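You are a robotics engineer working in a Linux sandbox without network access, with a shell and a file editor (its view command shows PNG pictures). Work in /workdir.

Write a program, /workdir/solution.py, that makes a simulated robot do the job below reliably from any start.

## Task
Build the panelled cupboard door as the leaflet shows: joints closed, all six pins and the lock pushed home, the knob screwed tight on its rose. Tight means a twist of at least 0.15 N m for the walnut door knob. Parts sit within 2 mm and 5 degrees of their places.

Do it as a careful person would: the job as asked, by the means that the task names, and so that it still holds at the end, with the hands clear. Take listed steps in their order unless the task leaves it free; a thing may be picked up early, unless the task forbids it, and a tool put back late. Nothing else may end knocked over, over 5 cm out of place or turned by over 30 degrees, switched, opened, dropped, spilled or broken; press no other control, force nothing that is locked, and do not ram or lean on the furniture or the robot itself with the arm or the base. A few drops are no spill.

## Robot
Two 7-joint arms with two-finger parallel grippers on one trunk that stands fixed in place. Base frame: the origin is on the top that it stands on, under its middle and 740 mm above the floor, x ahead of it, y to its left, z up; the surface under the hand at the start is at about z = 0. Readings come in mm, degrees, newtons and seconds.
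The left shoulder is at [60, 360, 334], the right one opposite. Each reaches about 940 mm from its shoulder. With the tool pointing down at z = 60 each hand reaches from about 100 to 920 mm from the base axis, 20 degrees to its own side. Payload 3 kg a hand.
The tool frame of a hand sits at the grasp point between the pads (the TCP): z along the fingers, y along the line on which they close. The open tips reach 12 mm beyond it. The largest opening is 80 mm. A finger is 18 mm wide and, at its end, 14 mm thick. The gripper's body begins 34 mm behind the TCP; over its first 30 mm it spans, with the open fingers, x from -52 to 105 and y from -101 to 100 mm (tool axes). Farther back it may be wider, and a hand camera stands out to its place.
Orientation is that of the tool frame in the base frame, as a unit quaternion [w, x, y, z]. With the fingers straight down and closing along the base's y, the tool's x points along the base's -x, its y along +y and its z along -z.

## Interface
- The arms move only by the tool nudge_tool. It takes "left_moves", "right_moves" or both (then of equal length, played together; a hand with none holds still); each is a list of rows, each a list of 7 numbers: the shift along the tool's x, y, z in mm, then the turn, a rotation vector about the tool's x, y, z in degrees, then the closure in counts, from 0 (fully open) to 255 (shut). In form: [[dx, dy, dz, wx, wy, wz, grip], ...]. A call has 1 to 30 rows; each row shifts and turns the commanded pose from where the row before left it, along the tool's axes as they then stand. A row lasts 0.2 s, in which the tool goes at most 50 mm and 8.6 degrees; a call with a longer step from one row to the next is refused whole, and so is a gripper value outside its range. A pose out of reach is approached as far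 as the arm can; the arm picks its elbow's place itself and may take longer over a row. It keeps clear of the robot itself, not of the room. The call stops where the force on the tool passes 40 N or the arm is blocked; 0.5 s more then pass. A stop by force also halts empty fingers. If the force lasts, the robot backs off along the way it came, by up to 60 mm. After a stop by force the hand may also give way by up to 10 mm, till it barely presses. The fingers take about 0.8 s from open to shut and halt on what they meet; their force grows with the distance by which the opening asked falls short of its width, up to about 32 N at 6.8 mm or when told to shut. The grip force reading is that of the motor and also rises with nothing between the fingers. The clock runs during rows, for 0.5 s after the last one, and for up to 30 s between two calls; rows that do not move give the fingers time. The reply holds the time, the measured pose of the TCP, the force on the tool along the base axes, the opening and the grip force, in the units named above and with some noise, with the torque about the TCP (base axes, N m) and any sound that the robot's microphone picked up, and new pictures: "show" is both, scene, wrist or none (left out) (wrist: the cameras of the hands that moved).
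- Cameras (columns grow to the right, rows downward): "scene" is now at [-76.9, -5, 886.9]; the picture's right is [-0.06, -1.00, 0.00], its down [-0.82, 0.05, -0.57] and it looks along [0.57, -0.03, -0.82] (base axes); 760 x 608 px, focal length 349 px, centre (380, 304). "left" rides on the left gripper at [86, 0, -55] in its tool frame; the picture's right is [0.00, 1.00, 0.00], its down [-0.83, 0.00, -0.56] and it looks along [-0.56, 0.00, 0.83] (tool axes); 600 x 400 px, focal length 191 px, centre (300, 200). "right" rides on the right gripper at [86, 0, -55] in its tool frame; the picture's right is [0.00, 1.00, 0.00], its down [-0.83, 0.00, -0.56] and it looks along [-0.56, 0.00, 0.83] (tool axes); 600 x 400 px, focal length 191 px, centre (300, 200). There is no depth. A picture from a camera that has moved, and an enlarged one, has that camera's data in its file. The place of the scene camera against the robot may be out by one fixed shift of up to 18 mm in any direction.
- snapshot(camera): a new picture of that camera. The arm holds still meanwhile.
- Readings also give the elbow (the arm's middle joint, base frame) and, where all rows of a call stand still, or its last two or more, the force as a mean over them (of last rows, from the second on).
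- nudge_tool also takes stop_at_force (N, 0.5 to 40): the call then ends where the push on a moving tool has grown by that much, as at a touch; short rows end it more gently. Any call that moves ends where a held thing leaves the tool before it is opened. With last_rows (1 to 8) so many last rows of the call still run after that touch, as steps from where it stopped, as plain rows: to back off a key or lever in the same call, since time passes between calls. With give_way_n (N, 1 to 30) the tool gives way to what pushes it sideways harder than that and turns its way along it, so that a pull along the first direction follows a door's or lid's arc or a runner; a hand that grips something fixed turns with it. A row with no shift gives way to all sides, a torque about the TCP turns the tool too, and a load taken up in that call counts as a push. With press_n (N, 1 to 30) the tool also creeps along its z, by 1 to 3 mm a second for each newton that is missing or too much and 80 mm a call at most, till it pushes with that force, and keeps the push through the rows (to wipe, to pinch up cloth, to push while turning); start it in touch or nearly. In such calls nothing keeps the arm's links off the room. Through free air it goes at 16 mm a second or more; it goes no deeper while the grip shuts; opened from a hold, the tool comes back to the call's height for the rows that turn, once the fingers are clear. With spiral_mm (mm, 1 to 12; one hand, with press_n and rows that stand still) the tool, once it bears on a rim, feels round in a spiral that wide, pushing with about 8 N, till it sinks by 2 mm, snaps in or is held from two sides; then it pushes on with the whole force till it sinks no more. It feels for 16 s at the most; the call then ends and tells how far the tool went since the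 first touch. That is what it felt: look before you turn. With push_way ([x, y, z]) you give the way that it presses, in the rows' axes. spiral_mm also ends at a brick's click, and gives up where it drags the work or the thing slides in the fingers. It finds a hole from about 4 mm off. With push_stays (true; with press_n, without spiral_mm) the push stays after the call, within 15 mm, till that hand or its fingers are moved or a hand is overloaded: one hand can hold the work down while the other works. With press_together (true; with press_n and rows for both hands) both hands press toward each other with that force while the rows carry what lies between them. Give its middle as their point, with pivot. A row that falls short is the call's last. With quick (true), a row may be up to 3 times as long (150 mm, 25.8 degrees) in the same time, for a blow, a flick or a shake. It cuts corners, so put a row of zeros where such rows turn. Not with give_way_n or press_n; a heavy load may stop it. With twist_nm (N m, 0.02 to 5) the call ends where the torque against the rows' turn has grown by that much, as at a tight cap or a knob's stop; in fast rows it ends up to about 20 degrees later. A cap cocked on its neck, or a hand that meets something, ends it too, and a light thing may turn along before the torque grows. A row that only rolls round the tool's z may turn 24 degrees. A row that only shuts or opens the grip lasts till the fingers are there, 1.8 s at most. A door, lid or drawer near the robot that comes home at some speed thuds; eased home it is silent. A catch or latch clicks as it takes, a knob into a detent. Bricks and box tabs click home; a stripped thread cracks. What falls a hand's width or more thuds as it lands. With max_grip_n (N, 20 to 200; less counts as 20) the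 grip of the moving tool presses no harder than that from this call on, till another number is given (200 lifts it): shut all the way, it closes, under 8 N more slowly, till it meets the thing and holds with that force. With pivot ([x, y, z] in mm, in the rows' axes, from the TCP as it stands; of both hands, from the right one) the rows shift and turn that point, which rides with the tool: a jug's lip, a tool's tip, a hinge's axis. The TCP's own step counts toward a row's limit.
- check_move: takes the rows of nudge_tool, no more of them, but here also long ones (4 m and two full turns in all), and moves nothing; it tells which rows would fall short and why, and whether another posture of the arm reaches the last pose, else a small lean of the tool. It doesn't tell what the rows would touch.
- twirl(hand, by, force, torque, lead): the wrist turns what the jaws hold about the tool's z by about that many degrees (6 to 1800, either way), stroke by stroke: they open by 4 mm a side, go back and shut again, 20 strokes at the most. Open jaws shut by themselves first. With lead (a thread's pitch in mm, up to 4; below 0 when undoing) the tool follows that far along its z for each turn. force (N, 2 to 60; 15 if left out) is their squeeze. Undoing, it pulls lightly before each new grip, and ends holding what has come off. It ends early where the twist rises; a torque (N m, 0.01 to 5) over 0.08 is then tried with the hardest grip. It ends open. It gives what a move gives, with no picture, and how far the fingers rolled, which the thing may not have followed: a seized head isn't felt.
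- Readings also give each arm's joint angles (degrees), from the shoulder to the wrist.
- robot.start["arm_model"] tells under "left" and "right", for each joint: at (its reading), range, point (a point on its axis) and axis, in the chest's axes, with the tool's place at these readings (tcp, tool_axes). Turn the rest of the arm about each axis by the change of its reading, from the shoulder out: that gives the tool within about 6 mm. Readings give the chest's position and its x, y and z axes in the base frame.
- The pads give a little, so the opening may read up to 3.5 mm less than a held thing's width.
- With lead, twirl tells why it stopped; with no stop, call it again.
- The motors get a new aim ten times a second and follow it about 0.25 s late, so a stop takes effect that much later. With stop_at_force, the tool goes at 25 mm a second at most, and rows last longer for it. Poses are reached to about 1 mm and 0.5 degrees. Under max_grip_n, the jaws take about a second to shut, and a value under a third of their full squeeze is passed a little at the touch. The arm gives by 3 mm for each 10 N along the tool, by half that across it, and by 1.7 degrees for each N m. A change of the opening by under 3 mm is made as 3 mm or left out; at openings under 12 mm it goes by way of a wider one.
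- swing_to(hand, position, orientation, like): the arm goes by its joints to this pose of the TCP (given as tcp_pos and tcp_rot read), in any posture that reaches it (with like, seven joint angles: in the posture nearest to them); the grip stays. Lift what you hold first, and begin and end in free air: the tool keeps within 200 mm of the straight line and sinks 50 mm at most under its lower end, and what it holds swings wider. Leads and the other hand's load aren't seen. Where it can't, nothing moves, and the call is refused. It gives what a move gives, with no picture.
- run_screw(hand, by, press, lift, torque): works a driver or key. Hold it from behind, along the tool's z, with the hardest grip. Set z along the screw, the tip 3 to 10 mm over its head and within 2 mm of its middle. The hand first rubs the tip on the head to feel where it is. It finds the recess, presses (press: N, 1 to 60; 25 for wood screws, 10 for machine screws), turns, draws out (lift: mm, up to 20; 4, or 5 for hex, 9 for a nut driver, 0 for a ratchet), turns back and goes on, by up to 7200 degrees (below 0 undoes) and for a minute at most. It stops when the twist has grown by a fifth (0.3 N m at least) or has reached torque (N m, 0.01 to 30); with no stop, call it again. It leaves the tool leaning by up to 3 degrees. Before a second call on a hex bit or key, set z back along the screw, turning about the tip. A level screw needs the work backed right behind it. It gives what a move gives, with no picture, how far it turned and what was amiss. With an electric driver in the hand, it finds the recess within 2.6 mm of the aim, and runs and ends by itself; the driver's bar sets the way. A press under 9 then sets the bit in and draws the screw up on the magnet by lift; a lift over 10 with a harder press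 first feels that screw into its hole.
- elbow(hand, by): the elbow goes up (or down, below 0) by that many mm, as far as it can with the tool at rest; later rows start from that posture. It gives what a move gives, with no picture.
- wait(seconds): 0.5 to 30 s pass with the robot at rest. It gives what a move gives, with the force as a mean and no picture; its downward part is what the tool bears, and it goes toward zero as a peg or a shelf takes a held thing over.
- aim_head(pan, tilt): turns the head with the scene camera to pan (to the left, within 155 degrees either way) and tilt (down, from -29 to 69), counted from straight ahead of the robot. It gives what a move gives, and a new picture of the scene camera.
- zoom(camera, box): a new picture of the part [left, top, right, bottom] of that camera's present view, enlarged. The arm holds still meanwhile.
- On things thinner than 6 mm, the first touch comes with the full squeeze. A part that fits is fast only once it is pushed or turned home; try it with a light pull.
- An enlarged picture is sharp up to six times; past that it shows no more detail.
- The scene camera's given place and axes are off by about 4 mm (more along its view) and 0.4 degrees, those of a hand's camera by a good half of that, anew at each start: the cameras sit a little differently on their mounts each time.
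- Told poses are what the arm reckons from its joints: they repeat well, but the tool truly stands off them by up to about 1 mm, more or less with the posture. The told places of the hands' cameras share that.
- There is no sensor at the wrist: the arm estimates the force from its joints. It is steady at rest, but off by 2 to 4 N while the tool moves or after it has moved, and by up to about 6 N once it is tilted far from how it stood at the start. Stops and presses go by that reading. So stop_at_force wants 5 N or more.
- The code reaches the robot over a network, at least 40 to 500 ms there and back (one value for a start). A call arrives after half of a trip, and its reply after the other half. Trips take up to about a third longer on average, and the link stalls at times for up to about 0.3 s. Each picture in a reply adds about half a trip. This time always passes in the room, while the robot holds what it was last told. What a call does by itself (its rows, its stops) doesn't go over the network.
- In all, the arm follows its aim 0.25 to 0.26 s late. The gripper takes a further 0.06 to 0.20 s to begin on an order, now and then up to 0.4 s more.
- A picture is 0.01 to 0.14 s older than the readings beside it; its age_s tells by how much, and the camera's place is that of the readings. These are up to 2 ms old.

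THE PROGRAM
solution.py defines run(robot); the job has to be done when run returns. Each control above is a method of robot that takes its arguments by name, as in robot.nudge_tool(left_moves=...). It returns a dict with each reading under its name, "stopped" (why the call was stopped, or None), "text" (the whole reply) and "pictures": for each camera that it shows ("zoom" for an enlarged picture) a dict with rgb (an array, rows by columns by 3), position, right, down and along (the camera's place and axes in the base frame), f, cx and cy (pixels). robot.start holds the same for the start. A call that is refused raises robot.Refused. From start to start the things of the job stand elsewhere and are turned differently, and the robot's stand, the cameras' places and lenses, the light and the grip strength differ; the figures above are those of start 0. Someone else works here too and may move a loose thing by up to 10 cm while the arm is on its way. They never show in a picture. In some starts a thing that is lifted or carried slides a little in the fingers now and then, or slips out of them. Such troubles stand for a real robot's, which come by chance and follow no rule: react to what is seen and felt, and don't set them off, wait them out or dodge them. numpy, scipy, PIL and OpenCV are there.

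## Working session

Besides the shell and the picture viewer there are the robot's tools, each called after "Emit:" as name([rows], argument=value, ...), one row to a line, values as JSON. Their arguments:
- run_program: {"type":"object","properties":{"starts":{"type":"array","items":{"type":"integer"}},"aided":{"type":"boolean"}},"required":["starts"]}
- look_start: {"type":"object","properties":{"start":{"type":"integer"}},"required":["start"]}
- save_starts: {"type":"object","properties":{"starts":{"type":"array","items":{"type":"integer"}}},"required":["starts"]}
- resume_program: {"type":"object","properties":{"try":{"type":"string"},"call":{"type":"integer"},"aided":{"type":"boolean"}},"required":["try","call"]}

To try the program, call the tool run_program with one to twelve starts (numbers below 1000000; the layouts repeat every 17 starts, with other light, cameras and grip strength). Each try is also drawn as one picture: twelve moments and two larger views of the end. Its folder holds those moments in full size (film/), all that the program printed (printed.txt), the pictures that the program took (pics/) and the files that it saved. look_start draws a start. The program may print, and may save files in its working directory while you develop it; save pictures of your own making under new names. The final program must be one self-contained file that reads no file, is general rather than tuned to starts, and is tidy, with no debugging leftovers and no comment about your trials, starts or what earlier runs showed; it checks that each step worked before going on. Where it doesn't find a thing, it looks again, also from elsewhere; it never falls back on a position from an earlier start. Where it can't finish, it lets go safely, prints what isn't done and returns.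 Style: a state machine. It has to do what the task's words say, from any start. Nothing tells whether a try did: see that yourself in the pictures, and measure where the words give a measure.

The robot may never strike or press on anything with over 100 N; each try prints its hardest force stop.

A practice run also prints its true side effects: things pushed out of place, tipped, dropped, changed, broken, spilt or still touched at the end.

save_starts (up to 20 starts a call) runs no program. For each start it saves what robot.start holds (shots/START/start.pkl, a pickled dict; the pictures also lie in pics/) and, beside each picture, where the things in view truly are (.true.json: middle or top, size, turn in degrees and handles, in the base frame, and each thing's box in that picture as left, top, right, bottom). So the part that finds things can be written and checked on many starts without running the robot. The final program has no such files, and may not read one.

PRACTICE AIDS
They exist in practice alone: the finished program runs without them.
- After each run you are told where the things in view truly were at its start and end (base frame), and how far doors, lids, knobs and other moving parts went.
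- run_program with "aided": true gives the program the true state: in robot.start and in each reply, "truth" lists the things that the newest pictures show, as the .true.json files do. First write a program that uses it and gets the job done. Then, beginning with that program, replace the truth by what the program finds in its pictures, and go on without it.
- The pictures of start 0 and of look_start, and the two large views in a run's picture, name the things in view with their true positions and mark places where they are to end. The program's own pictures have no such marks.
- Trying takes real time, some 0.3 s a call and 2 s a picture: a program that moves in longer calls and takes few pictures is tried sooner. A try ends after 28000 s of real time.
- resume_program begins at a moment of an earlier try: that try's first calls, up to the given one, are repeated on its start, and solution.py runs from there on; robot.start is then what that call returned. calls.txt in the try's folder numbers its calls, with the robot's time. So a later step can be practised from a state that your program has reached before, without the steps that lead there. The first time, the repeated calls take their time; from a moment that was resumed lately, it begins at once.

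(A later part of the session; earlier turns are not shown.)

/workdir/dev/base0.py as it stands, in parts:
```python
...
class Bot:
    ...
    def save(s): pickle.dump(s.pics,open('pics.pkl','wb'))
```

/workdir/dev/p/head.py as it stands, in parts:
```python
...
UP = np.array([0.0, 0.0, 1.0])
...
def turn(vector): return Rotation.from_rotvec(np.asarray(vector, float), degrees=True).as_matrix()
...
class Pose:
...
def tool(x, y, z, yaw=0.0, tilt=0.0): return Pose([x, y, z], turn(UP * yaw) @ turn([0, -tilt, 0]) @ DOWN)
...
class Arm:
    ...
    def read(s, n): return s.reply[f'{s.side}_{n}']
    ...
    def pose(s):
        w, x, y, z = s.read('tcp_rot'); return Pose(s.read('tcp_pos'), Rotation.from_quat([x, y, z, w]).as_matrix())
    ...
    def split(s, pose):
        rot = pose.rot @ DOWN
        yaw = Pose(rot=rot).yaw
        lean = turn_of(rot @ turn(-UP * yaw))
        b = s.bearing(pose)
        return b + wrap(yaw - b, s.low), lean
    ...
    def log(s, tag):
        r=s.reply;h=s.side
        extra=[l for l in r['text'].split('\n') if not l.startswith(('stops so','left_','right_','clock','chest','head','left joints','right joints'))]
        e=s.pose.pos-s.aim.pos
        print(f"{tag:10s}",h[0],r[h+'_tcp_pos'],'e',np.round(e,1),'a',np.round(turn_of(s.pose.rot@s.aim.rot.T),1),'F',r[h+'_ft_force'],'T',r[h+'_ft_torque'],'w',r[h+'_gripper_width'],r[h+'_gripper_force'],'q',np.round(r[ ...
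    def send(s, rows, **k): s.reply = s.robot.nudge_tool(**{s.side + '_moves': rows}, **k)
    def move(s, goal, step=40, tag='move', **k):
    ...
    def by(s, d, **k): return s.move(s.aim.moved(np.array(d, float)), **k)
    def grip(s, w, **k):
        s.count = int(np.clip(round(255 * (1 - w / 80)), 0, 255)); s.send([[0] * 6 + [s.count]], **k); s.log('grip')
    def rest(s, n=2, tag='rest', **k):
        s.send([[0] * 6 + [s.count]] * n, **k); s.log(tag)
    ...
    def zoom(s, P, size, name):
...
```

Emit:
run_program(starts=[51,22,25,31], aided=true)

```text
start 51: the program crashed; ended at 0 s after 1 calls; force stops 0; side effects: none; picture: runs/011_start51/film.png
truly, at the start (base frame, mm): top door rail middle [480.0, -217.0, 19.0], turned -87.0 degrees; narrow door rail middle [480.0, -140.0, 19.0], turned 88.0 degrees; wide door rail middle [425.0, -343.0, 19.0], turned -169.0 degrees; raised walnut panel middle [423.0, 252.0, 19.0], turned -67.0 degrees; raised walnut panel middle [509.0, 362.0, 19.0], turned 82.0 degrees; closing stile middle [662.0, -324.0, 25.0], turned 62.0 degrees; red joint pin middle [562.0, 225.0, 29.0], turned 90.0 degrees; red joint pin middle [562.0, 267.0, 29.0], turned 90.0 degrees; red joint pin middle [562.0, 309.0, 29.0], turned 90.0 degrees; red joint pin middle [604.0, 225.0, 29.0], turned 90.0 degrees; red joint pin middle [604.0, 267.0, 29.0], turned 90.0 degrees; red joint pin middle [604.0, 309.0, 29.0], turned 90.0 degrees; brass lock barrel middle [729.0, 204.0, 14.0], turned -127.0 degrees; brass knob rose middle [672.0, 245.0, 21.0], turned 90.0 degrees; walnut door knob middle [669.0, 426.0, 24.0], turned 119.0 degrees; hanging stile middle [439.0, 45.0, 19.0], turned 90.0 degrees
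truly, at the end (base frame, mm): top door rail middle [480.0, -217.0, 19.0], turned -87.0 degrees; narrow door rail middle [480.0, -140.0, 19.0], turned 88.0 degrees; wide door rail middle [425.0, -343.0, 19.0], turned -169.0 degrees; raised walnut panel middle [423.0, 252.0, 19.0], turned -67.0 degrees; raised walnut panel middle [509.0, 362.0, 19.0], turned 82.0 degrees; closing stile middle [662.0, -324.0, 25.0], turned 62.0 degrees; red joint pin middle [562.0, 225.0, 29.0], turned 90.0 degrees; red joint pin middle [562.0, 267.0, 29.0], turned 90.0 degrees; red joint pin middle [562.0, 309.0, 29.0], turned 90.0 degrees; red joint pin middle [604.0, 225.0, 29.0], turned 90.0 degrees; red joint pin middle [604.0, 267.0, 29.0], turned 90.0 degrees; red joint pin middle [604.0, 309.0, 29.0], turned 90.0 degrees; brass lock barrel middle [729.0, 204.0, 14.0], turned -127.0 degrees; brass knob rose middle [672.0, 245.0, 21.0], turned 90.0 degrees; walnut door knob middle [669.0, 426.0, 24.0], turned 119.0 degrees; hanging stile middle [439.0, 45.0, 19.0], turned 90.0 degrees
Traceback (most recent call last):
  File "solution.py", line 99, in run
    b=find(r,'kit board',[0,0]); D=flat(*b['centre'][:2],0,b['yaw']-90)@flat(-111,0)
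                                         ~^^^^^^^^^^
TypeError: 'NoneType' object is not subscriptable

start 22: the program ran to its end; ended at 773 s after 362 calls; force stops 0; side effects: none; picture: runs/011_start22/film.png
truly, at the start (base frame, mm): top door rail middle [480.0, -217.0, 19.0], turned -87.0 degrees; narrow door rail middle [461.0, -151.0, 19.0], turned -87.0 degrees; wide door rail middle [510.0, -371.0, 19.0], turned 124.0 degrees; raised walnut panel middle [458.0, 245.0, 19.0], turned 93.0 degrees; raised walnut panel middle [441.0, 361.0, 19.0], turned -8.0 degrees; closing stile middle [632.0, -286.0, 25.0], turned -97.0 degrees; red joint pin middle [562.0, 225.0, 29.0], turned 90.0 degrees; red joint pin middle [562.0, 267.0, 29.0], turned 90.0 degrees; red joint pin middle [562.0, 309.0, 29.0], turned 90.0 degrees; red joint pin middle [604.0, 225.0, 29.0], turned 90.0 degrees; red joint pin middle [604.0, 267.0, 29.0], turned 90.0 degrees; red joint pin middle [604.0, 309.0, 29.0], turned 90.0 degrees; brass lock barrel middle [730.0, 150.0, 14.0], turned 83.0 degrees; brass knob rose middle [672.0, 245.0, 21.0], turned 90.0 degrees; walnut door knob middle [699.0, 1.0, 24.0], turned -87.0 degrees; cupboard door kit board middle [550.0, 45.0, 12.0], turned 90.0 degrees
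truly, at the end (base frame, mm): top door rail middle [501.0, -45.0, 19.0], turned 89.0 degrees; narrow door rail middle [503.0, 38.0, 19.0], turned 89.0 degrees; wide door rail middle [504.0, 127.0, 19.0], turned 89.0 degrees; raised walnut panel middle [501.0, -1.0, 19.0], turned 88.0 degrees; raised walnut panel middle [503.0, 79.0, 19.0], turned 89.0 degrees; closing stile middle [565.0, 42.0, 25.0], turned 89.0 degrees; red joint pin middle [445.0, -44.0, 29.0], turned 88.0 degrees; red joint pin middle [446.0, 40.0, 29.0], turned 95.0 degrees; red joint pin middle [448.0, 129.0, 29.0], turned 100.0 degrees; red joint pin middle [558.0, -47.0, 29.0], turned 79.0 degrees; red joint pin middle [559.0, 37.0, 29.0], turned 100.0 degrees; red joint pin middle [560.0, 126.0, 29.0], turned 101.0 degrees; brass lock barrel middle [569.0, 82.0, 25.0], turned 83.0 degrees; brass knob rose middle [566.0, -5.0, 31.0], turned 89.0 degrees; walnut door knob middle [567.0, -5.0, 48.0], turned -112.0 degrees
 [0.2, -0.25, -0.06] w 37.6 0.1 q [ -5 -28 -12 151  -7  57 -12] 
time 591.8370521068573
........................................................................................................................................................................................................
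........................................................................................................................................................................................................
........................................................................................................................................................................................................
........................................................................................................................................................................................................
........................................................................................................................................................................................................
........................................................................................................................................................................................................
........................................................................................................................................................................................................
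........................................................................................................................................................................................................
........................................................................................................................................................................................................
........................................................................................................................................................................................................
........................................................................................................................................................................................................
........................................................................................................................................................................................................

start 25: the program ran to its end; ended at 564 s after 371 calls; force stops 0; side effects: none; picture: runs/011_start25/film.png
truly, at the start (base frame, mm): top door rail middle [480.0, -217.0, 19.0], turned -87.0 degrees; narrow door rail middle [480.0, -140.0, 19.0], turned 88.0 degrees; wide door rail middle [541.0, -322.0, 19.0], turned 79.0 degrees; raised walnut panel middle [458.0, 245.0, 19.0], turned 93.0 degrees; raised walnut panel middle [424.0, 363.0, 19.0], turned 71.0 degrees; closing stile middle [704.0, -228.0, 25.0], turned 86.0 degrees; red joint pin middle [562.0, 225.0, 29.0], turned 90.0 degrees; red joint pin middle [562.0, 267.0, 29.0], turned 90.0 degrees; red joint pin middle [562.0, 309.0, 29.0], turned 90.0 degrees; red joint pin middle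 [604.0, 225.0, 29.0], turned 90.0 degrees; red joint pin middle [604.0, 267.0, 29.0], turned 90.0 degrees; red joint pin middle [604.0, 309.0, 29.0], turned 90.0 degrees; brass lock barrel middle [635.0, 165.0, 23.0], turned -140.0 degrees; brass knob rose middle [672.0, 245.0, 21.0], turned 90.0 degrees; walnut door knob middle [682.0, 196.0, 24.0], turned 135.0 degrees; cupboard door kit board middle [550.0, 45.0, 12.0], turned 90.0 degrees
truly, at the end (base frame, mm): top door rail middle [501.0, -44.0, 19.0], turned 90.0 degrees; narrow door rail middle [501.0, 40.0, 19.0], turned 90.0 degrees; wide door rail middle [501.0, 129.0, 19.0], turned 90.0 degrees; raised walnut panel middle [499.0, 0.0, 19.0], turned 90.0 degrees; raised walnut panel middle [499.0, 80.0, 19.0], turned 90.0 degrees; closing stile middle [564.0, 46.0, 25.0], turned 90.0 degrees; red joint pin middle [445.0, -44.0, 29.0], turned 100.0 degrees; red joint pin middle [444.0, 40.0, 29.0], turned 98.0 degrees; red joint pin middle [444.0, 129.0, 29.0], turned 80.0 degrees; red joint pin middle [558.0, -43.0, 29.0], turned 93.0 degrees; red joint pin middle [557.0, 40.0, 29.0], turned 84.0 degrees; red joint pin middle [557.0, 129.0, 29.0], turned 79.0 degrees; brass lock barrel middle [567.0, 86.0, 25.0], turned -141.0 degrees; brass knob rose middle [566.0, -1.0, 31.0], turned 93.0 degrees; walnut door knob middle [621.0, -58.0, 22.0], turned 113.0 degrees
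 [-0.02, 0.16, 0.06] w 37.9 0.0 q [ 34 -41 -48 149 -33  65   9] 
time 402.2615671157837
........................................................................................................................................................................................................
........................................................................................................................................................................................................
........................................................................................................................................................................................................
........................................................................................................................................................................................................
........................................................................................................................................................................................................
........................................................................................................................................................................................................
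........................................................................................................................................................................................................
........................................................................................................................................................................................................
........................................................................................................................................................................................................
........................................................................................................................................................................................................
........................................................................................................................................................................................................
........................................................................................................................................................................................................

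start 31: the program ran to its end; ended at 485 s after 358 calls; force stops 0; side effects: none; picture: runs/011_start31/film.png
truly, at the start (base frame, mm): top door rail middle [480.0, -267.0, 19.0], turned -87.0 degrees; narrow door rail middle [480.0, -190.0, 19.0], turned 88.0 degrees; wide door rail middle [440.0, -392.0, 19.0], turned 18.0 degrees; raised walnut panel middle [485.0, 194.0, 19.0], turned 97.0 degrees; raised walnut panel middle [410.0, 295.0, 19.0], turned 120.0 degrees; closing stile middle [655.0, -336.0, 25.0], turned 67.0 degrees; red joint pin middle [562.0, 175.0, 29.0], turned 90.0 degrees; red joint pin middle [562.0, 217.0, 29.0], turned 90.0 degrees; red joint pin middle [562.0, 259.0, 29.0], turned 90.0 degrees; red joint pin middle [604.0, 175.0, 29.0], turned 90.0 degrees; red joint pin middle [604.0, 217.0, 29.0], turned 90.0 degrees; red joint pin middle [604.0, 259.0, 29.0], turned 90.0 degrees; brass lock barrel middle [550.0, 406.0, 23.0], turned -121.0 degrees; brass knob rose middle [672.0, 195.0, 21.0], turned 90.0 degrees; walnut door knob middle [581.0, 322.0, 24.0], turned -66.0 degrees; cupboard door kit board middle [550.0, -5.0, 12.0], turned 90.0 degrees
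truly, at the end (base frame, mm): top door rail middle [501.0, -95.0, 19.0], turned 89.0 degrees; narrow door rail middle [501.0, -11.0, 19.0], turned 89.0 degrees; wide door rail middle [501.0, 78.0, 19.0], turned 89.0 degrees; raised walnut panel middle [499.0, -52.0, 19.0], turned 89.0 degrees; raised walnut panel middle [500.0, 29.0, 19.0], turned 90.0 degrees; closing stile middle [563.0, -7.0, 25.0], turned 90.0 degrees; red joint pin middle [444.0, -95.0, 29.0], turned 101.0 degrees; red joint pin middle [444.0, -10.0, 29.0], turned 90.0 degrees; red joint pin middle [444.0, 78.0, 29.0], turned 100.0 degrees; red joint pin middle [557.0, -96.0, 29.0], turned 91.0 degrees; red joint pin middle [557.0, -12.0, 29.0], turned 90.0 degrees; red joint pin middle [557.0, 77.0, 29.0], turned 90.0 degrees; brass lock barrel middle [566.0, 33.0, 25.0], turned -122.0 degrees; brass knob rose middle [565.0, -54.0, 31.0], turned 90.0 degrees; walnut door knob middle [541.0, -76.0, 43.0], turned -172.0 degrees
[-0.1, 0.11, -0.06] w 38.1 0.1 q [ 30 -39 -46 150 -30  63   6] 
time 359.62062311172485
........................................................................................................................................................................................................
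........................................................................................................................................................................................................
........................................................................................................................................................................................................
........................................................................................................................................................................................................
........................................................................................................................................................................................................
........................................................................................................................................................................................................
........................................................................................................................................................................................................
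........................................................................................................................................................................................................
........................................................................................................................................................................................................
........................................................................................................................................................................................................
........................................................................................................................................................................................................
........................................................................................................................................................................................................
```

```bash
cd /workdir && for s in 22 25 31; do echo == $s; grep -n SLIP runs/011_start$s/printed.txt; grep -E "^(slide|push)" runs/011_start$s/printed.txt | cut -c1-125 | sed -e 's/ T \[.*//' ; awk '/walnut door knob/{f=1} f' runs/011_start$s/printed.txt | grep -E "^(insert|twirl|rest|\{)" | sed -e 's/the force on the tool changed.*/TOUCH/' | cut -c1-330| head -9; done; echo; awk '/brass knob rose/{f=1} f' runs/011_start25/printed.txt | grep -E "^(insert|pull|rest|\{)" | cut -c1-125 | sed -e 's/ T \[.*//' | head -22
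```

```text
== 22
slide      r [500.7, 39.7, 23.8] e [ 7.7 -0.3 -0.2] a [ 0.1  0.2 -0.1] F [2.4, 0.3, -0.8]
slide      r [500.7, 39.4, 24.3] e [ 5.  -0.3  0.5] a [ 0.1 -0.3 -0.1] F [0.8, -1.1, -0.1]
slide      r [500.5, -43.6, 24.7] e [7.5 0.4 0.7] a [ 0.1 -0.2  0.1] F [1.0, -0.7, 0.6]
slide      r [499.3, 129.4, 24.1] e [6.3 0.4 0.1] a [-0.1 -0.1  0. ] F [0.6, -0.8, -0.6]
slide      l [577.8, -0.7, 25.2] e [15.8 -0.7  0.2] a [-0.2 -0.2  0. ] F [-0.1, -0.3, -1.1]
push       l [556.2, 0.9, 25.3] e [5.2 0.9 0.3] a [ 0.  -0.5 -0.3] F [1.6, -0.8, -1.2]
slide      l [577.8, 80.3, 24.9] e [15.8  0.3 -0.1] a [-0.2 -0.1  0. ] F [1.9, -1.6, -0.8]
push       l [556.1, 79.9, 25.3] e [ 5.1 -0.1  0.3] a [-0.3 -0.3  0. ] F [0.6, -0.8, -1.3]
push       r [590.2, 44.1, 26.5] e [ 5.2 -0.9  0.5] a [ 0.  -0.1  0. ] F [0.4, -0.2, -1.2]
{'name': 'walnut door knob', 'centre': [699.0, 1.0, 24.0], 'size': [28.0, 28.0, 30.0], 'yaw': -86.0, 'tilt': 0, 'foot_top_z': [9.0, 39.0]}
rest       l [566.6, -2.6, 70.7] e [ 0.6 -0.6 -0.3] a [-0.1  0.5 -0.5] F [-0.7, -1.3, -0.9] T [0.14, -0.14, 0.15] w 26.8 28.1 q [  38   35   -2  110    2   35 -146] 
insert     l [565.7, -2.4, 62.9] e [-0.3 -0.4  7.9] a [ 0.  -0.1 -0. ] F [-2.1, -0.1, 0.7] T [0.11, -0.24, 0.12] w 26.8 28.3 q [  38   36   -2  110    2   34 -146] stopped in row 6 (left hand): TOUCH
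rest       l [565.7, -2.4, 62.9] e [0. 0. 0.] a [-0.   0.   0.1] F [-2.1, -0.7, -0.1] T [0.07, -0.23, 0.12] w 26.8 28.4 q [  38   36   -2  110    2   34 -146] 
twirl      l [563.4, -1.3, 61.6] e [-2.3  1.1 -1.3] a [ -0.3  -0.5 -80.8] F [0.1, 0.4, -0.9] T [0.03, -0.13, 0.01] w 42.0 0.0 q [  -5   46   42  108  -45   43 -197] fingers rolled: 980.0 | strokes: 6
twirl      l [563.7, -0.6, 60.8] e [ 0.3  0.7 -0.8] a [-0.4  0.4 -0.3] F [-1.3, -0.8, -0.4] T [0.09, -0.25, 0.06] w 42.0 0.2 q [  -9   50   47  108  -50   45 -196] fingers rolled: 900.0 | strokes: 6
twirl      l [563.8, -0.9, 60.9] e [ 0.1 -0.3  0.1] a [ 0.2  0.3 23. ] F [-1.8, -1.0, -0.5] T [0.15, -0.29, 0.0] w 41.6 0.0 q [  -6   48   44  108  -47   44 -174] fingers rolled: 334.0 | strokes: 4 | stopped: the twist at the wrist rose to the torque asked for
rest       l [563.7, -1.1, 100.1] e [-0.1 -0.2  0.1] a [0. 0. 0.] F [-0.8, -1.3, -1.8] T [0.12, -0.18, 0.0] w 37.6 0.1 q [  -9   44   47  109  -43   46 -176] 
{'name': 'brass knob rose', 'centre': [566.0, -5.0, 31.0], 'size': [28.0, 28.0, 4.0], 'yaw': 89.0, 'tilt': 0, 'foot_top_z': [29.0, 33.0]}
== 25
39:SLIP top door
slide      r [500.3, 39.5, 24.1] e [ 7.3 -0.5  0.1] a [0.1 0.1 0. ] F [-1.5, 0.7, 1.6]
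slide      r [499.9, 39.6, 24.4] e [4.6 0.1 0.3] a [-0.3 -0.   0.1] F [-0.6, -0.6, -0.7]
slide      r [500.3, -44.3, 24.5] e [ 7.3 -0.3  0.5] a [ 0.3 -0.  -0.1] F [1.0, -0.1, 2.4]
slide      r [499.3, 128.6, 24.3] e [ 6.3 -0.4  0.3] a [ 0.   0.2 -0.2] F [1.1, 0.2, 0.7]
slide      l [577.9, 0.1, 25.3] e [15.9  0.1  0.3] a [-0.1  0.1  0. ] F [1.0, 0.1, 0.0]
push       l [556.1, 0.3, 25.3] e [5.1 0.3 0.3] a [ 0.1 -0.2  0. ] F [2.5, 0.6, -0.9]
slide      l [577.3, 80.0, 25.0] e [15.3  0.   0. ] a [ 0.  -0.1  0.2] F [0.7, -0.1, 0.7]
push       l [555.3, 80.3, 25.8] e [4.3 0.3 0.8] a [-0.1  0.1 -0.1] F [2.1, 0.6, -1.5]
push       r [589.3, 45.5, 26.4] e [4.3 0.5 0.4] a [-0.2 -0.3 -0.1] F [0.2, -1.7, 0.8]
{'name': 'walnut door knob', 'centre': [680.0, 196.0, 24.0], 'size': [28.0, 28.0, 30.0], 'yaw': 135.0, 'tilt': 0, 'foot_top_z': [9.0, 39.0]}
rest       l [566.2, -2.2, 70.9] e [ 0.2 -0.2 -0.1] a [ 0.1 -0.2 -0. ] F [-0.2, -0.3, 0.0] T [-0.07, 0.07, 0.12] w 27.0 25.4 q [  38   35   -2  111    2   34 -145] 
insert     l [566.6, -2.5, 65.9] e [ 0.6 -0.5 10.9] a [ 0.1 -0.2 -0. ] F [-0.6, -0.6, 0.0] T [-0.02, -0.07, 0.02] w 27.0 25.3 q [  38   35   -2  110    2   34 -145] stopped in row 5 (left hand): TOUCH
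rest       l [566.6, -2.5, 65.9] e [0. 0. 0.] a [0. 0. 0.] F [-0.5, -0.6, -0.1] T [-0.01, -0.09, 0.01] w 27.0 24.6 q [  38   35   -2  110    2   34 -145] 
twirl      l [566.9, -1.3, 62.9] e [ 0.3  1.2 -3. ] a [ -0.4   0.  120.2] F [0.2, -0.2, 0.2] T [0.04, 0.0, 0.03] w 0.0 19.7 q [ 53  37 -18 110  19  35 -37] fingers rolled: 60.0 | strokes: 1 | stopped: the grip shut on nothing
rest       l [567.0, -1.4, 100.0] e [ 0.1 -0.1  0. ] a [0. 0. 0.] F [-1.0, -0.6, 0.0] T [0.11, 0.04, -0.08] w 37.9 0.0 q [ 54  33 -19 111  16  39 -35] 
{'name': 'brass knob rose', 'centre': [566.0, -1.0, 31.0], 'size': [28.0, 28.0, 4.0], 'yaw': 93.0, 'tilt': 0, 'foot_top_z': [29.0, 33.0]}
rest       l [589.9, 45.2, 169.5] e [ 0.9  0.2 -0.5] a [ 0.1  0.  -0.3] F [0.2, -0.8, 0.5] T [0.03, -0.06, 0.08] w 37.9 0.0 q [ 62  27 -33 112  20  47  18] 
== 31
slide      r [500.5, -9.7, 24.7] e [7.5 0.3 0.7] a [0.2 0.1 0. ] F [0.7, 3.1, 2.9]
slide      r [500.4, -9.9, 24.6] e [ 4.9 -0.2 -0.1] a [0. 0. 0.] F [0.4, 3.0, 2.3]
slide      r [500.1, -93.8, 24.3] e [7.1 0.2 0.3] a [-0.  -0.1  0.1] F [-0.8, 1.7, 1.1]
slide      r [501.4, 78.8, 24.2] e [ 8.4 -0.2  0.2] a [-0.1 -0.1  0.2] F [-1.3, 1.1, 0.4]
slide      l [577.4, -50.3, 25.2] e [15.4 -0.3  0.2] a [-0.2 -0.1  0.1] F [1.5, 0.3, -0.6]
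push       l [555.5, -49.8, 25.1] e [4.5 0.2 0.1] a [ 0.3 -0.1  0.1] F [2.3, -1.8, -0.6]
slide      l [577.3, 30.6, 25.0] e [15.3  0.6  0. ] a [ 0.  -0.1  0. ] F [1.6, -0.8, -1.4]
push       l [555.5, 30.2, 25.5] e [4.5 0.2 0.5] a [ 0.  -0.2 -0.1] F [2.0, -0.1, -0.3]
push       r [589.8, -5.3, 25.8] e [ 4.8 -0.3 -0.2] a [-0.2 -0.2 -0.2] F [0.3, 0.6, -0.8]
{'name': 'walnut door knob', 'centre': [580.0, 322.0, 24.0], 'size': [28.0, 28.0, 30.0], 'yaw': -66.0, 'tilt': 0, 'foot_top_z': [9.0, 39.0]}
rest       l [566.8, -51.7, 71.4] e [0.8 0.3 0.4] a [ 0.3  0.2 -0. ] F [0.7, 0.1, 0.5] T [-0.03, 0.06, -0.02] w 26.9 29.3 q [  35   39    5  103   -5   39 -138] 
insert     l [566.7, -51.8, 66.4] e [ 0.7  0.2 11.4] a [ 0.3  0.2 -0. ] F [0.4, -0.4, 0.4] T [0.07, 0.09, 0.0] w 26.9 29.1 q [  35   40    5  102   -5   38 -138] stopped in row 6 (left hand): TOUCH
rest       l [566.7, -51.8, 66.4] e [0. 0. 0.] a [0. 0. 0.] F [0.4, -0.4, 0.1] T [0.08, 0.09, 0.01] w 26.9 28.7 q [  35   40    5  102   -5   38 -138] 
twirl      l [565.6, -51.8, 70.1] e [-1.1  0.   3.7] a [  0.   -0.5 120.3] F [0.7, -0.2, 0.2] T [-0.14, 0.11, 0.03] w 0.0 0.0 q [ 51  40 -12 103  13  39 -28] fingers rolled: 60.0 | strokes: 1 | stopped: the grip shut on nothing
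rest       l [565.7, -51.3, 100.0] e [0.1 0.5 0. ] a [0. 0. 0.] F [1.6, -0.2, -0.2] T [-0.02, 0.11, -0.06] w 38.1 0.1 q [ 51  36 -13 104  12  42 -28] 
{'name': 'walnut door knob', 'centre': [541.0, -76.0, 43.0], 'size': [28.0, 28.0, 30.0], 'yaw': -172.0, 'tilt': 90, 'foot_top_z': [23.0, 62.0]}
rest       l [589.3, -5.8, 169.7] e [ 0.3 -0.8 -0.3] a [ 0.1 -0.2  0.1] F [-1.0, -0.2, 0.6] T [-0.04, -0.06, -0.11] w 38.1 0.1 q [ 58  30 -26 105  17  48  24] 

{'name': 'brass knob rose', 'centre': [671.0, 245.0, 21.0], 'size': [28.0, 28.0, 4.0], 'yaw': 90.0, 'tilt': 0, 'foot_top_z': 
rest       l [565.7, -1.6, 55.3] e [-0.3  0.4  0.3] a [ 0.  -0.1  0.2] F [1.0, -0.6, -0.2]
insert     l [565.7, -1.6, 41.5] e [-0.3  0.4  6.5] a [ 0.  -0.1  0.2] F [0.3, -0.2, 1.4]
rest       l [565.7, -1.6, 41.5] e [0. 0. 0.] a [0. 0. 0.] F [0.2, 0.0, 1.4]
rest       l [566.3, -1.9, 99.7] e [ 0.6 -0.3 -0.3] a [0. 0. 0.] F [0.7, -0.5, 0.0]
{'name': 'brass knob rose', 'centre': [566.0, -2.0, 31.0], 'size': [28.0, 28.0, 4.0], 'yaw': 93.0, 'tilt': 0, 'foot_top_z': [
rest       l [635.4, 164.9, 97.3] e [ 0.4 -0.1  0.3] a [ 0.1  0.2 -0. ] F [-0.2, -0.9, -0.1]
{'name': 'brass lock barrel', 'centre': [633.0, 165.0, 23.0], 'size': [21.0, 21.0, 27.0], 'yaw': -140.0, 'tilt': 0, 'foot_top
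rest       l [566.0, 84.9, 61.1] e [ 0.  -0.1  0.1] a [ 0.1 -0.1 -0. ] F [-0.3, 0.1, -0.1]
insert     l [565.9, 85.3, 41.4] e [-0.1  0.3  5.4] a [ 0.1  0.  -0. ] F [-0.1, 0.0, 1.6]
rest       l [565.9, 85.3, 41.4] e [0. 0. 0.] a [0. 0. 0.] F [0.0, 0.0, 1.4]
insert     l [565.9, 85.2, 41.4] e [ 0.  -0.1 30. ] a [-0.1  0.   0. ] F [-0.1, 0.9, 1.8]
rest       l [565.9, 85.2, 41.4] e [0. 0. 0.] a [0.1 0.  0. ] F [-0.2, 0.6, 1.2]
insert     l [566.2, 84.9, 41.4] e [ 0.3 -0.3 30. ] a [0. 0. 0.] F [0.0, 0.8, 2.2]
rest       l [566.2, 84.9, 41.4] e [0. 0. 0.] a [0.1 0.  0. ] F [0.3, 0.5, 1.4]
pull       l [566.3, 85.1, 45.0] e [ 0.1  0.2 -0.4] a [-0.5 -0.1 -0.5] F [-0.6, -0.6, -0.1]
rest       l [566.3, 85.2, 44.9] e [ 0.1  0.3 -0.5] a [-0.5 -0.1 -0.5] F [-0.4, -0.6, -0.1]
insert     l [566.3, 84.7, 41.5] e [ 0.1 -0.2 16.1] a [-0.1  0.   0. ] F [0.4, -0.9, 1.4]
rest       l [566.3, 84.8, 41.5] e [0.  0.1 0. ] a [-0.1  0.   0.1] F [0.9, -1.6, 0.6]
rest       l [566.7, 84.9, 99.8] e [ 0.4  0.2 -0.2] a [-0.1  0.   0.1] F [1.0, -0.4, -0.1]
{'name': 'brass lock barrel', 'centre': [567.0, 86.0, 25.0], 'size': [21.0, 21.0, 27.0], 'yaw': -141.0, 'tilt': 0, 'foot_top_
rest       l [682.4, 196.0, 95.2] e [0.4 0.  0.2] a [ 0.2 -0.5 -0.1] F [0.1, -0.7, -0.4]
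```

```bash
cd /workdir && cat > dev/sheet2.py <<'EOF'
import sys,pickle
from PIL import Image,ImageDraw
# usage: out.png scale run:name|idx ...
ims=[]; sc=float(sys.argv[2])
for a in sys.argv[3:]:
    run,sel=a.split(':')
    P=pickle.load(open(f'runs/{run}/pics.pkl','rb'))
    for s in sel.split(','):
        for i,p in enumerate(P):
            if (s.isdigit() and int(s)==i) or (not s.isdigit() and s.replace('_',' ') in p['name']): ims.append((f"{run} {i} {p['name']}",p['pic']['rgb']))
w,h=int(600*sc),int(400*sc); cols=max(1,min(len(ims),1800//w))
W=Image.new('RGB',(w*cols,h*((len(ims)+cols-1)//cols)))
for k,(n,rgb) in enumerate(ims):
    im=Image.fromarray(rgb).resize((w,h),Image.LANCZOS); ImageDraw.Draw(im).text((5,5),n,fill=(255,255,0))
    W.paste(im,((k%cols)*w,(k//cols)*h))
W.save(sys.argv[1])
EOF
python3 dev/sheet2.py tmp/a.png 0.6 011_start22:knob_held,knob_touched,knob_twirled,knob_in,done 011_start25:knob_held,knob_touched,knob_twirled,knob_in,done 011_start31:knob_held,knob_touched,knob_twirled,knob_in,done
```

```text
(no output)
```

View /workdir/tmp/a.png

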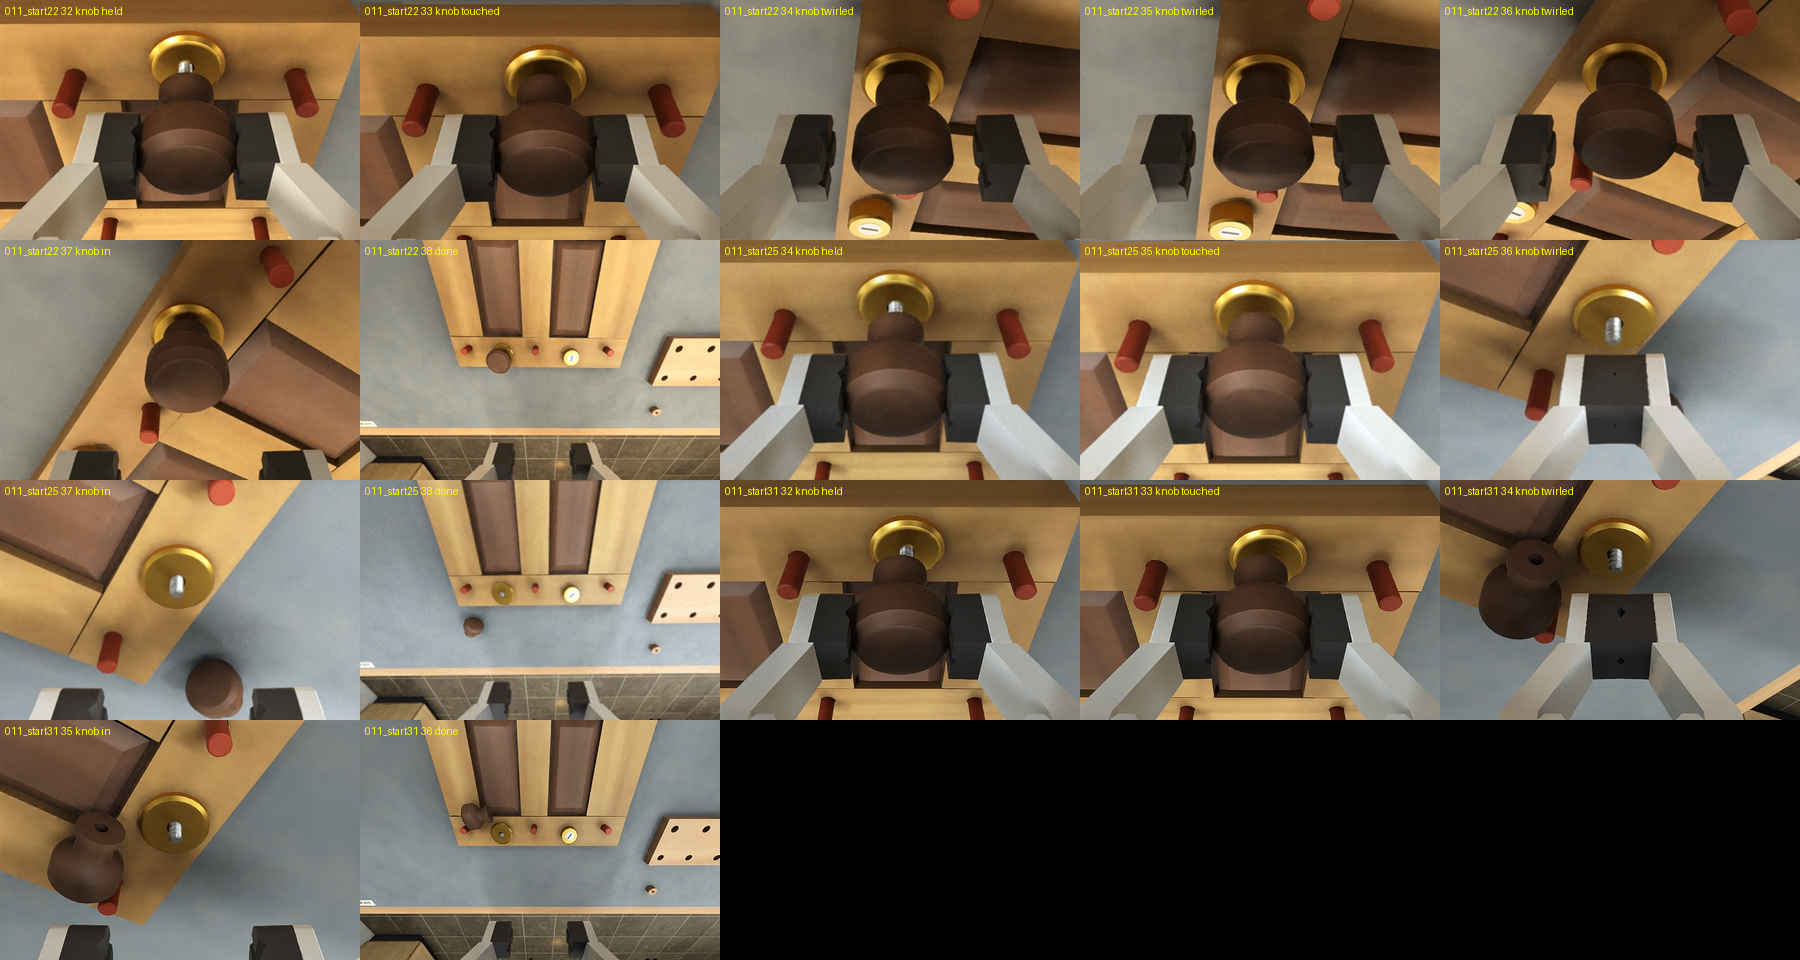

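```bash
cd /workdir && tail -22 runs/011_start22/calls.txt | cut -c1-150; cat > dev/p/probe2.py <<'EOF'
def run(robot):
    a=Arm(robot,'left'); a.log('start'); a.count=120
    a.move(Pose(a.pose.pos+[2.5,-2.5,0],turn(UP*100)@a.pose.rot))
    a.rest(3); a.grip(0); a.rest(3)
    for k in range(14):
        a.send([[0,0,0,0,0,1.5,255]]*2+[[0,0,0,0,0,0,255]]*3); a.log('roll')
        print('   yaw',round(a.split(a.pose)[0],1), a.reply.get('left_mean force'))
        if abs(a.read('ft_torque')[2])>0.75: break
    a.grip(40)
    a.by(UP*40); a.rest()
    print([t for t in a.zoom(a.aim.pos-UP*50,130,'x')['truth'] if 'knob' in t['name'] or 'stile' in t['name']])
EOF
cat dev/p/head.py dev/p/probe2.py > solution.py
```

```text
341 583.3 s nudge_tool
342 584.7 s nudge_tool
343 585.1 s zoom
344 587.5 s nudge_tool
345 589.1 s nudge_tool
346 589.5 s zoom
347 651.1 s twirl
348 651.5 s zoom
349 713.5 s twirl
350 714.0 s zoom
351 751.8 s twirl
352 752.2 s zoom
353 754.1 s nudge_tool
354 755.2 s nudge_tool
355 756.5 s nudge_tool
356 757.0 s zoom
357 758.6 s nudge_tool
358 765.5 s nudge_tool
359 766.8 s nudge_tool
360 767.4 s zoom
361 768.7 s nudge_tool
362 772.8 s nudge_tool
```

Emit:
resume_program(try="011_start22", call=351, aided=true)

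```text
start 22: the program ran to its end; ended at 793 s after 22 calls; force stops 0; side effects: none; picture: runs/012_start22/film.png
truly, at the start (base frame, mm): top door rail middle [480.0, -217.0, 19.0], turned -87.0 degrees; narrow door rail middle [461.0, -151.0, 19.0], turned -87.0 degrees; wide door rail middle [510.0, -371.0, 19.0], turned 124.0 degrees; raised walnut panel middle [458.0, 245.0, 19.0], turned 93.0 degrees; raised walnut panel middle [441.0, 361.0, 19.0], turned -8.0 degrees; closing stile middle [632.0, -286.0, 25.0], turned -97.0 degrees; red joint pin middle [562.0, 225.0, 29.0], turned 90.0 degrees; red joint pin middle [562.0, 267.0, 29.0], turned 90.0 degrees; red joint pin middle [562.0, 309.0, 29.0], turned 90.0 degrees; red joint pin middle [604.0, 225.0, 29.0], turned 90.0 degrees; red joint pin middle [604.0, 267.0, 29.0], turned 90.0 degrees; red joint pin middle [604.0, 309.0, 29.0], turned 90.0 degrees; brass lock barrel middle [730.0, 150.0, 14.0], turned 83.0 degrees; brass knob rose middle [672.0, 245.0, 21.0], turned 90.0 degrees; walnut door knob middle [699.0, 1.0, 24.0], turned -87.0 degrees; cupboard door kit board middle [550.0, 45.0, 12.0], turned 90.0 degrees
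truly, at the end (base frame, mm): top door rail middle [501.0, -45.0, 19.0], turned 89.0 degrees; narrow door rail middle [503.0, 39.0, 19.0], turned 90.0 degrees; wide door rail middle [505.0, 128.0, 19.0], turned 89.0 degrees; raised walnut panel middle [501.0, -1.0, 19.0], turned 89.0 degrees; raised walnut panel middle [502.0, 79.0, 19.0], turned 89.0 degrees; closing stile middle [566.0, 43.0, 25.0], turned 88.0 degrees; red joint pin middle [445.0, -44.0, 29.0], turned 88.0 degrees; red joint pin middle [447.0, 40.0, 29.0], turned 96.0 degrees; red joint pin middle [448.0, 129.0, 30.0], turned 100.0 degrees; red joint pin middle [557.0, -45.0, 29.0], turned 78.0 degrees; red joint pin middle [560.0, 39.0, 29.0], turned 100.0 degrees; red joint pin middle [562.0, 128.0, 30.0], turned 100.0 degrees; brass lock barrel middle [570.0, 84.0, 25.0], turned 81.0 degrees; brass knob rose middle [566.0, -4.0, 31.0], turned 88.0 degrees; walnut door knob middle [566.0, -4.0, 48.0], turned -121.0 degrees; cupboard door kit board middle [549.0, 45.0, 12.0], turned 90.0 degrees
.9, -3.3, 60.9] e [0.5 0.  0.2] a [  0.1   0.1 -20.5] F [-0.2, -1.3, -0.7] T [0.12, -0.07, 0.18] w 26.8 28.3 q [   6   42   30  109  -33   38 -102] 
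   yaw -158.5 [0.06, -1.25, -0.81]
roll       l [566.6, -3.4, 60.9] e [ 0.2 -0.1  0.2] a [  0.3   0.1 -23.5] F [0.6, -1.3, -2.1] T [0.16, -0.07, 0.11] w 26.8 28.1 q [   6   42   31  109  -34   38 -104] 
   yaw -161.6 [0.97, -1.66, -1.97]
roll       l [566.8, -3.5, 60.8] e [ 0.4 -0.2  0.1] a [  0.5   0.2 -26.8] F [-1.0, -1.1, -2.2] T [0.05, -0.19, 0.0] w 26.8 27.8 q [   5   42   31  108  -35   39 -107] 
   yaw -164.8 [-0.97, -1.3, -2.17]
roll       l [566.8, -3.5, 60.8] e [ 0.4 -0.2  0.1] a [  0.6   0.2 -29.7] F [-1.6, -0.5, -1.8] T [-0.04, -0.25, 0.04] w 26.8 28.1 q [   5   42   32  108  -35   39 -110] 
   yaw -167.7 [-1.67, -0.6, -1.76]
roll       l [566.9, -3.1, 60.8] e [0.5 0.2 0.1] a [  0.6   0.1 -32.8] F [-0.3, 0.1, -0.9] T [-0.04, -0.23, -0.01] w 26.8 27.8 q [   4   42   32  108  -36   39 -112] 
   yaw -170.8 [-0.5, -0.17, -0.9]
roll       l [566.9, -3.2, 60.8] e [0.5 0.1 0.1] a [  0.6   0.1 -35.9] F [-1.0, 0.0, -1.3] T [-0.08, -0.22, 0.0] w 26.8 27.6 q [   4   42   33  108  -36   39 -115] 
   yaw -173.9 [-0.99, 0.04, -1.29]
roll       l [567.1, -3.2, 60.8] e [0.7 0.1 0.1] a [  0.6  -0.  -38.6] F [-0.4, -1.6, -0.6] T [0.06, -0.27, 0.14] w 26.8 28.0 q [   4   43   33  108  -37   39 -118] 
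   yaw -176.7 [-0.91, -1.31, -0.5]
roll       l [566.7, -3.4, 60.8] e [ 0.3 -0.1  0.1] a [  0.6  -0.1 -41.6] F [-1.8, -1.2, 0.2] T [0.17, -0.34, 0.21] w 26.8 28.1 q [   3   43   34  108  -37   39 -120] 
   yaw -179.7 [-1.78, -1.05, 0.25]
grip       l [566.7, -3.4, 60.8] e [ 0.3 -0.1  0.1] a [  0.6  -0.1 -42.2] F [-1.8, -0.8, 0.6] T [0.08, -0.33, 0.06] w 39.6 0.1 q [   3   43   34  108  -38   39 -121] 
move       l [567.1, -3.4, 100.9] e [ 0.7 -0.1  0.2] a [0.1 0.1 0.3] F [-1.9, -0.5, -1.1] T [0.11, -0.3, 0.0] w 39.6 0.0 q [  8  36  29 110 -27  41 -85] 
rest       l [567.0, -3.5, 100.6] e [ 0.6 -0.2 -0.1] a [ 0.1  0.1 -0. ] F [-1.8, -0.6, -1.0] T [0.13, -0.28, 0.0] w 39.6 0.1 q [  8  36  29 110 -27  41 -85] 
[{'name': 'closing stile', 'centre': [566.0, 43.0, 25.0], 'size': [218.0, 38.0, 32.0], 'yaw': 88.0, 'tilt': 0, 'foot_top_z': [9.0, 41.0]}, {'name': 'brass knob rose', 'centre': [566.0, -4.0, 31.0], 'size': [28.0, 28.0, 4.0], 'yaw': 88.0, 'tilt': 0, 'foot_top_z': [29.0, 33.0]}, {'name': 'walnut door knob', 'centre': [566.0, -4.0, 48.0], 'size': [28.0, 28.0, 30.0], 'yaw': -121.0, 'tilt': 0, 'foot_top_z': [33.0, 62.0]}]
```

```bash
cd /workdir && cut -c1-220 runs/012_start22/printed.txt | grep -v "^   yaw" | sed -e 's/ q \[[^]]*\]//' | head -22; cat runs/012_start22/printed.txt | grep -i -c -E "crack|sound"
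```

```text
start      l [563.9, -0.8, 60.7] e [0. 0. 0.] a [0. 0. 0.] F [-1.8, -1.0, -0.5] T [0.15, -0.29, 0.0] w 41.6 0.1 fingers rolled: 334.0 | strokes: 4 | stopped: the twist at the wrist 
move       l [566.7, -3.1, 60.8] e [0.3 0.2 0.1] a [-0.1  0.1 -0. ] F [-1.0, -1.0, -1.5] T [0.13, -0.18, 0.02] w 41.6 0.0 
rest       l [566.8, -3.0, 60.8] e [0.4 0.3 0.1] a [-0.   0.1 -0.2] F [-0.9, -1.1, -1.5] T [0.13, -0.17, 0.03] w 41.6 0.1 
grip       l [566.9, -3.1, 60.8] e [0.5 0.2 0.1] a [-0.1  0.1 -0.2] F [-0.9, -0.9, -1.5] T [0.09, -0.16, 0.03] w 26.8 28.4 
rest       l [566.9, -3.1, 60.8] e [0.5 0.2 0.1] a [-0.   0.1 -0.2] F [-0.8, -0.9, -1.6] T [0.11, -0.17, 0.01] w 26.8 28.2 
roll       l [566.6, -3.3, 60.8] e [0.2 0.  0.1] a [-0.1  0.3 -2.8] F [-2.6, -2.1, -1.4] T [0.2, -0.27, 0.14] w 26.8 27.6 
roll       l [566.9, -3.1, 60.9] e [0.5 0.2 0.2] a [ 0.1 -0.2 -5.9] F [-0.7, -0.7, -1.0] T [0.13, -0.23, 0.16] w 26.8 27.7 
roll       l [566.7, -3.4, 60.8] e [ 0.3 -0.1  0.1] a [ 0.   0.1 -8.8] F [-0.1, -1.8, -1.1] T [0.17, -0.24, 0.21] w 26.8 27.7 
roll       l [566.7, -3.6, 60.8] e [ 0.3 -0.3  0.1] a [  0.2   0.2 -11.6] F [-1.1, -0.8, -1.6] T [0.08, -0.15, 0.21] w 26.8 28.3 
roll       l [566.8, -3.0, 60.9] e [0.4 0.3 0.2] a [  0.1   0.  -14.8] F [0.7, -1.8, 0.2] T [0.05, -0.28, 0.2] w 26.8 27.9 
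roll       l [566.9, -3.0, 60.9] e [0.5 0.3 0.2] a [  0.1   0.1 -17.8] F [-1.5, -0.5, -0.4] T [0.0, -0.24, 0.18] w 26.8 27.8 
roll       l [566.9, -3.3, 60.9] e [0.5 0.  0.2] a [  0.1   0.1 -20.5] F [-0.2, -1.3, -0.7] T [0.12, -0.07, 0.18] w 26.8 28.3 
roll       l [566.6, -3.4, 60.9] e [ 0.2 -0.1  0.2] a [  0.3   0.1 -23.5] F [0.6, -1.3, -2.1] T [0.16, -0.07, 0.11] w 26.8 28.1 
roll       l [566.8, -3.5, 60.8] e [ 0.4 -0.2  0.1] a [  0.5   0.2 -26.8] F [-1.0, -1.1, -2.2] T [0.05, -0.19, 0.0] w 26.8 27.8 
roll       l [566.8, -3.5, 60.8] e [ 0.4 -0.2  0.1] a [  0.6   0.2 -29.7] F [-1.6, -0.5, -1.8] T [-0.04, -0.25, 0.04] w 26.8 28.1 
roll       l [566.9, -3.1, 60.8] e [0.5 0.2 0.1] a [  0.6   0.1 -32.8] F [-0.3, 0.1, -0.9] T [-0.04, -0.23, -0.01] w 26.8 27.8 
roll       l [566.9, -3.2, 60.8] e [0.5 0.1 0.1] a [  0.6   0.1 -35.9] F [-1.0, 0.0, -1.3] T [-0.08, -0.22, 0.0] w 26.8 27.6 
roll       l [567.1, -3.2, 60.8] e [0.7 0.1 0.1] a [  0.6  -0.  -38.6] F [-0.4, -1.6, -0.6] T [0.06, -0.27, 0.14] w 26.8 28.0 
roll       l [566.7, -3.4, 60.8] e [ 0.3 -0.1  0.1] a [  0.6  -0.1 -41.6] F [-1.8, -1.2, 0.2] T [0.17, -0.34, 0.21] w 26.8 28.1 
grip       l [566.7, -3.4, 60.8] e [ 0.3 -0.1  0.1] a [  0.6  -0.1 -42.2] F [-1.8, -0.8, 0.6] T [0.08, -0.33, 0.06] w 39.6 0.1 
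move       l [567.1, -3.4, 100.9] e [ 0.7 -0.1  0.2] a [0.1 0.1 0.3] F [-1.9, -0.5, -1.1] T [0.11, -0.3, 0.0] w 39.6 0.0 
rest       l [567.0, -3.5, 100.6] e [ 0.6 -0.2 -0.1] a [ 0.1  0.1 -0. ] F [-1.8, -0.6, -1.0] T [0.13, -0.28, 0.0] w 39.6 0.1 
0
```

View /workdir/runs/011_start22/film.png

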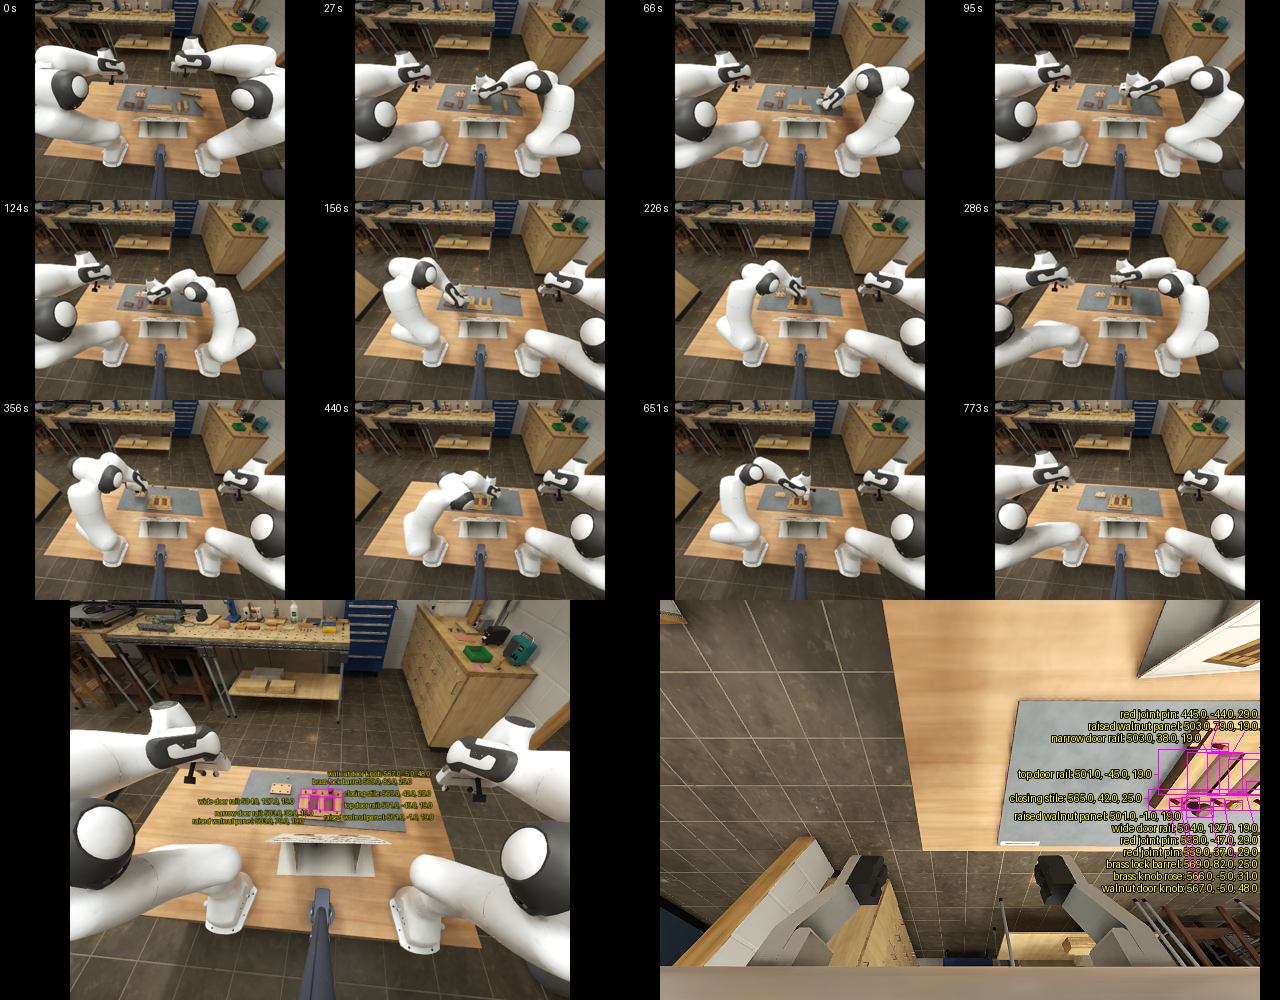

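```bash
cd /workdir && cat > dev/p/probe2.py <<'EOF'
def run(robot):
    a=Arm(robot,'left'); a.count=120
    import builtins
    out=[]
    def st(tag):
        T=[t for t in a.zoom(a.aim.pos-UP*15,130,'x')['truth'] if 'door knob' in t['name'] or 'stile' in t['name']]
        out.append(f"{tag} yaw {a.split(a.pose)[0]:.1f} Tz {a.read('ft_torque')[2]} w {a.read('gripper_width')} {str(a.reply['stopped'])[:40]} "+' '.join(f"{t['centre']}{t['yaw']}" for t in T))
    P=a.pose.pos+[2.7,-3.2,0]
    def home(yaw): a.move(tool(*P,yaw)); a.rest()
    home(-40); st('start')
    for tw in (0.05,0.1,0.15):
        home(-40); a.send([[0,0,0,0,0,4,a.count]]*20,twist_nm=tw); st(f'free tw{tw}')
    for tw in (0.1,0.2,0.3,0.45,0.7):
        home(-40); a.grip(0); a.send([[0,0,0,0,0,3,255]]*20,twist_nm=tw); st(f'grip tw{tw}'); a.grip(38)
    for tw in (0.1,0.2,0.3):
        home(-100); a.grip(0); a.send([[0,0,0,0,0,-3,255]]*10,twist_nm=tw); st(f'undo tw{tw}'); a.grip(38)
    open('out.txt','w').write('\n'.join(out))
    for i in range(12): print('.'*200)
EOF
cat dev/p/head.py dev/p/probe2.py > solution.py
```

```text
(no output)
```

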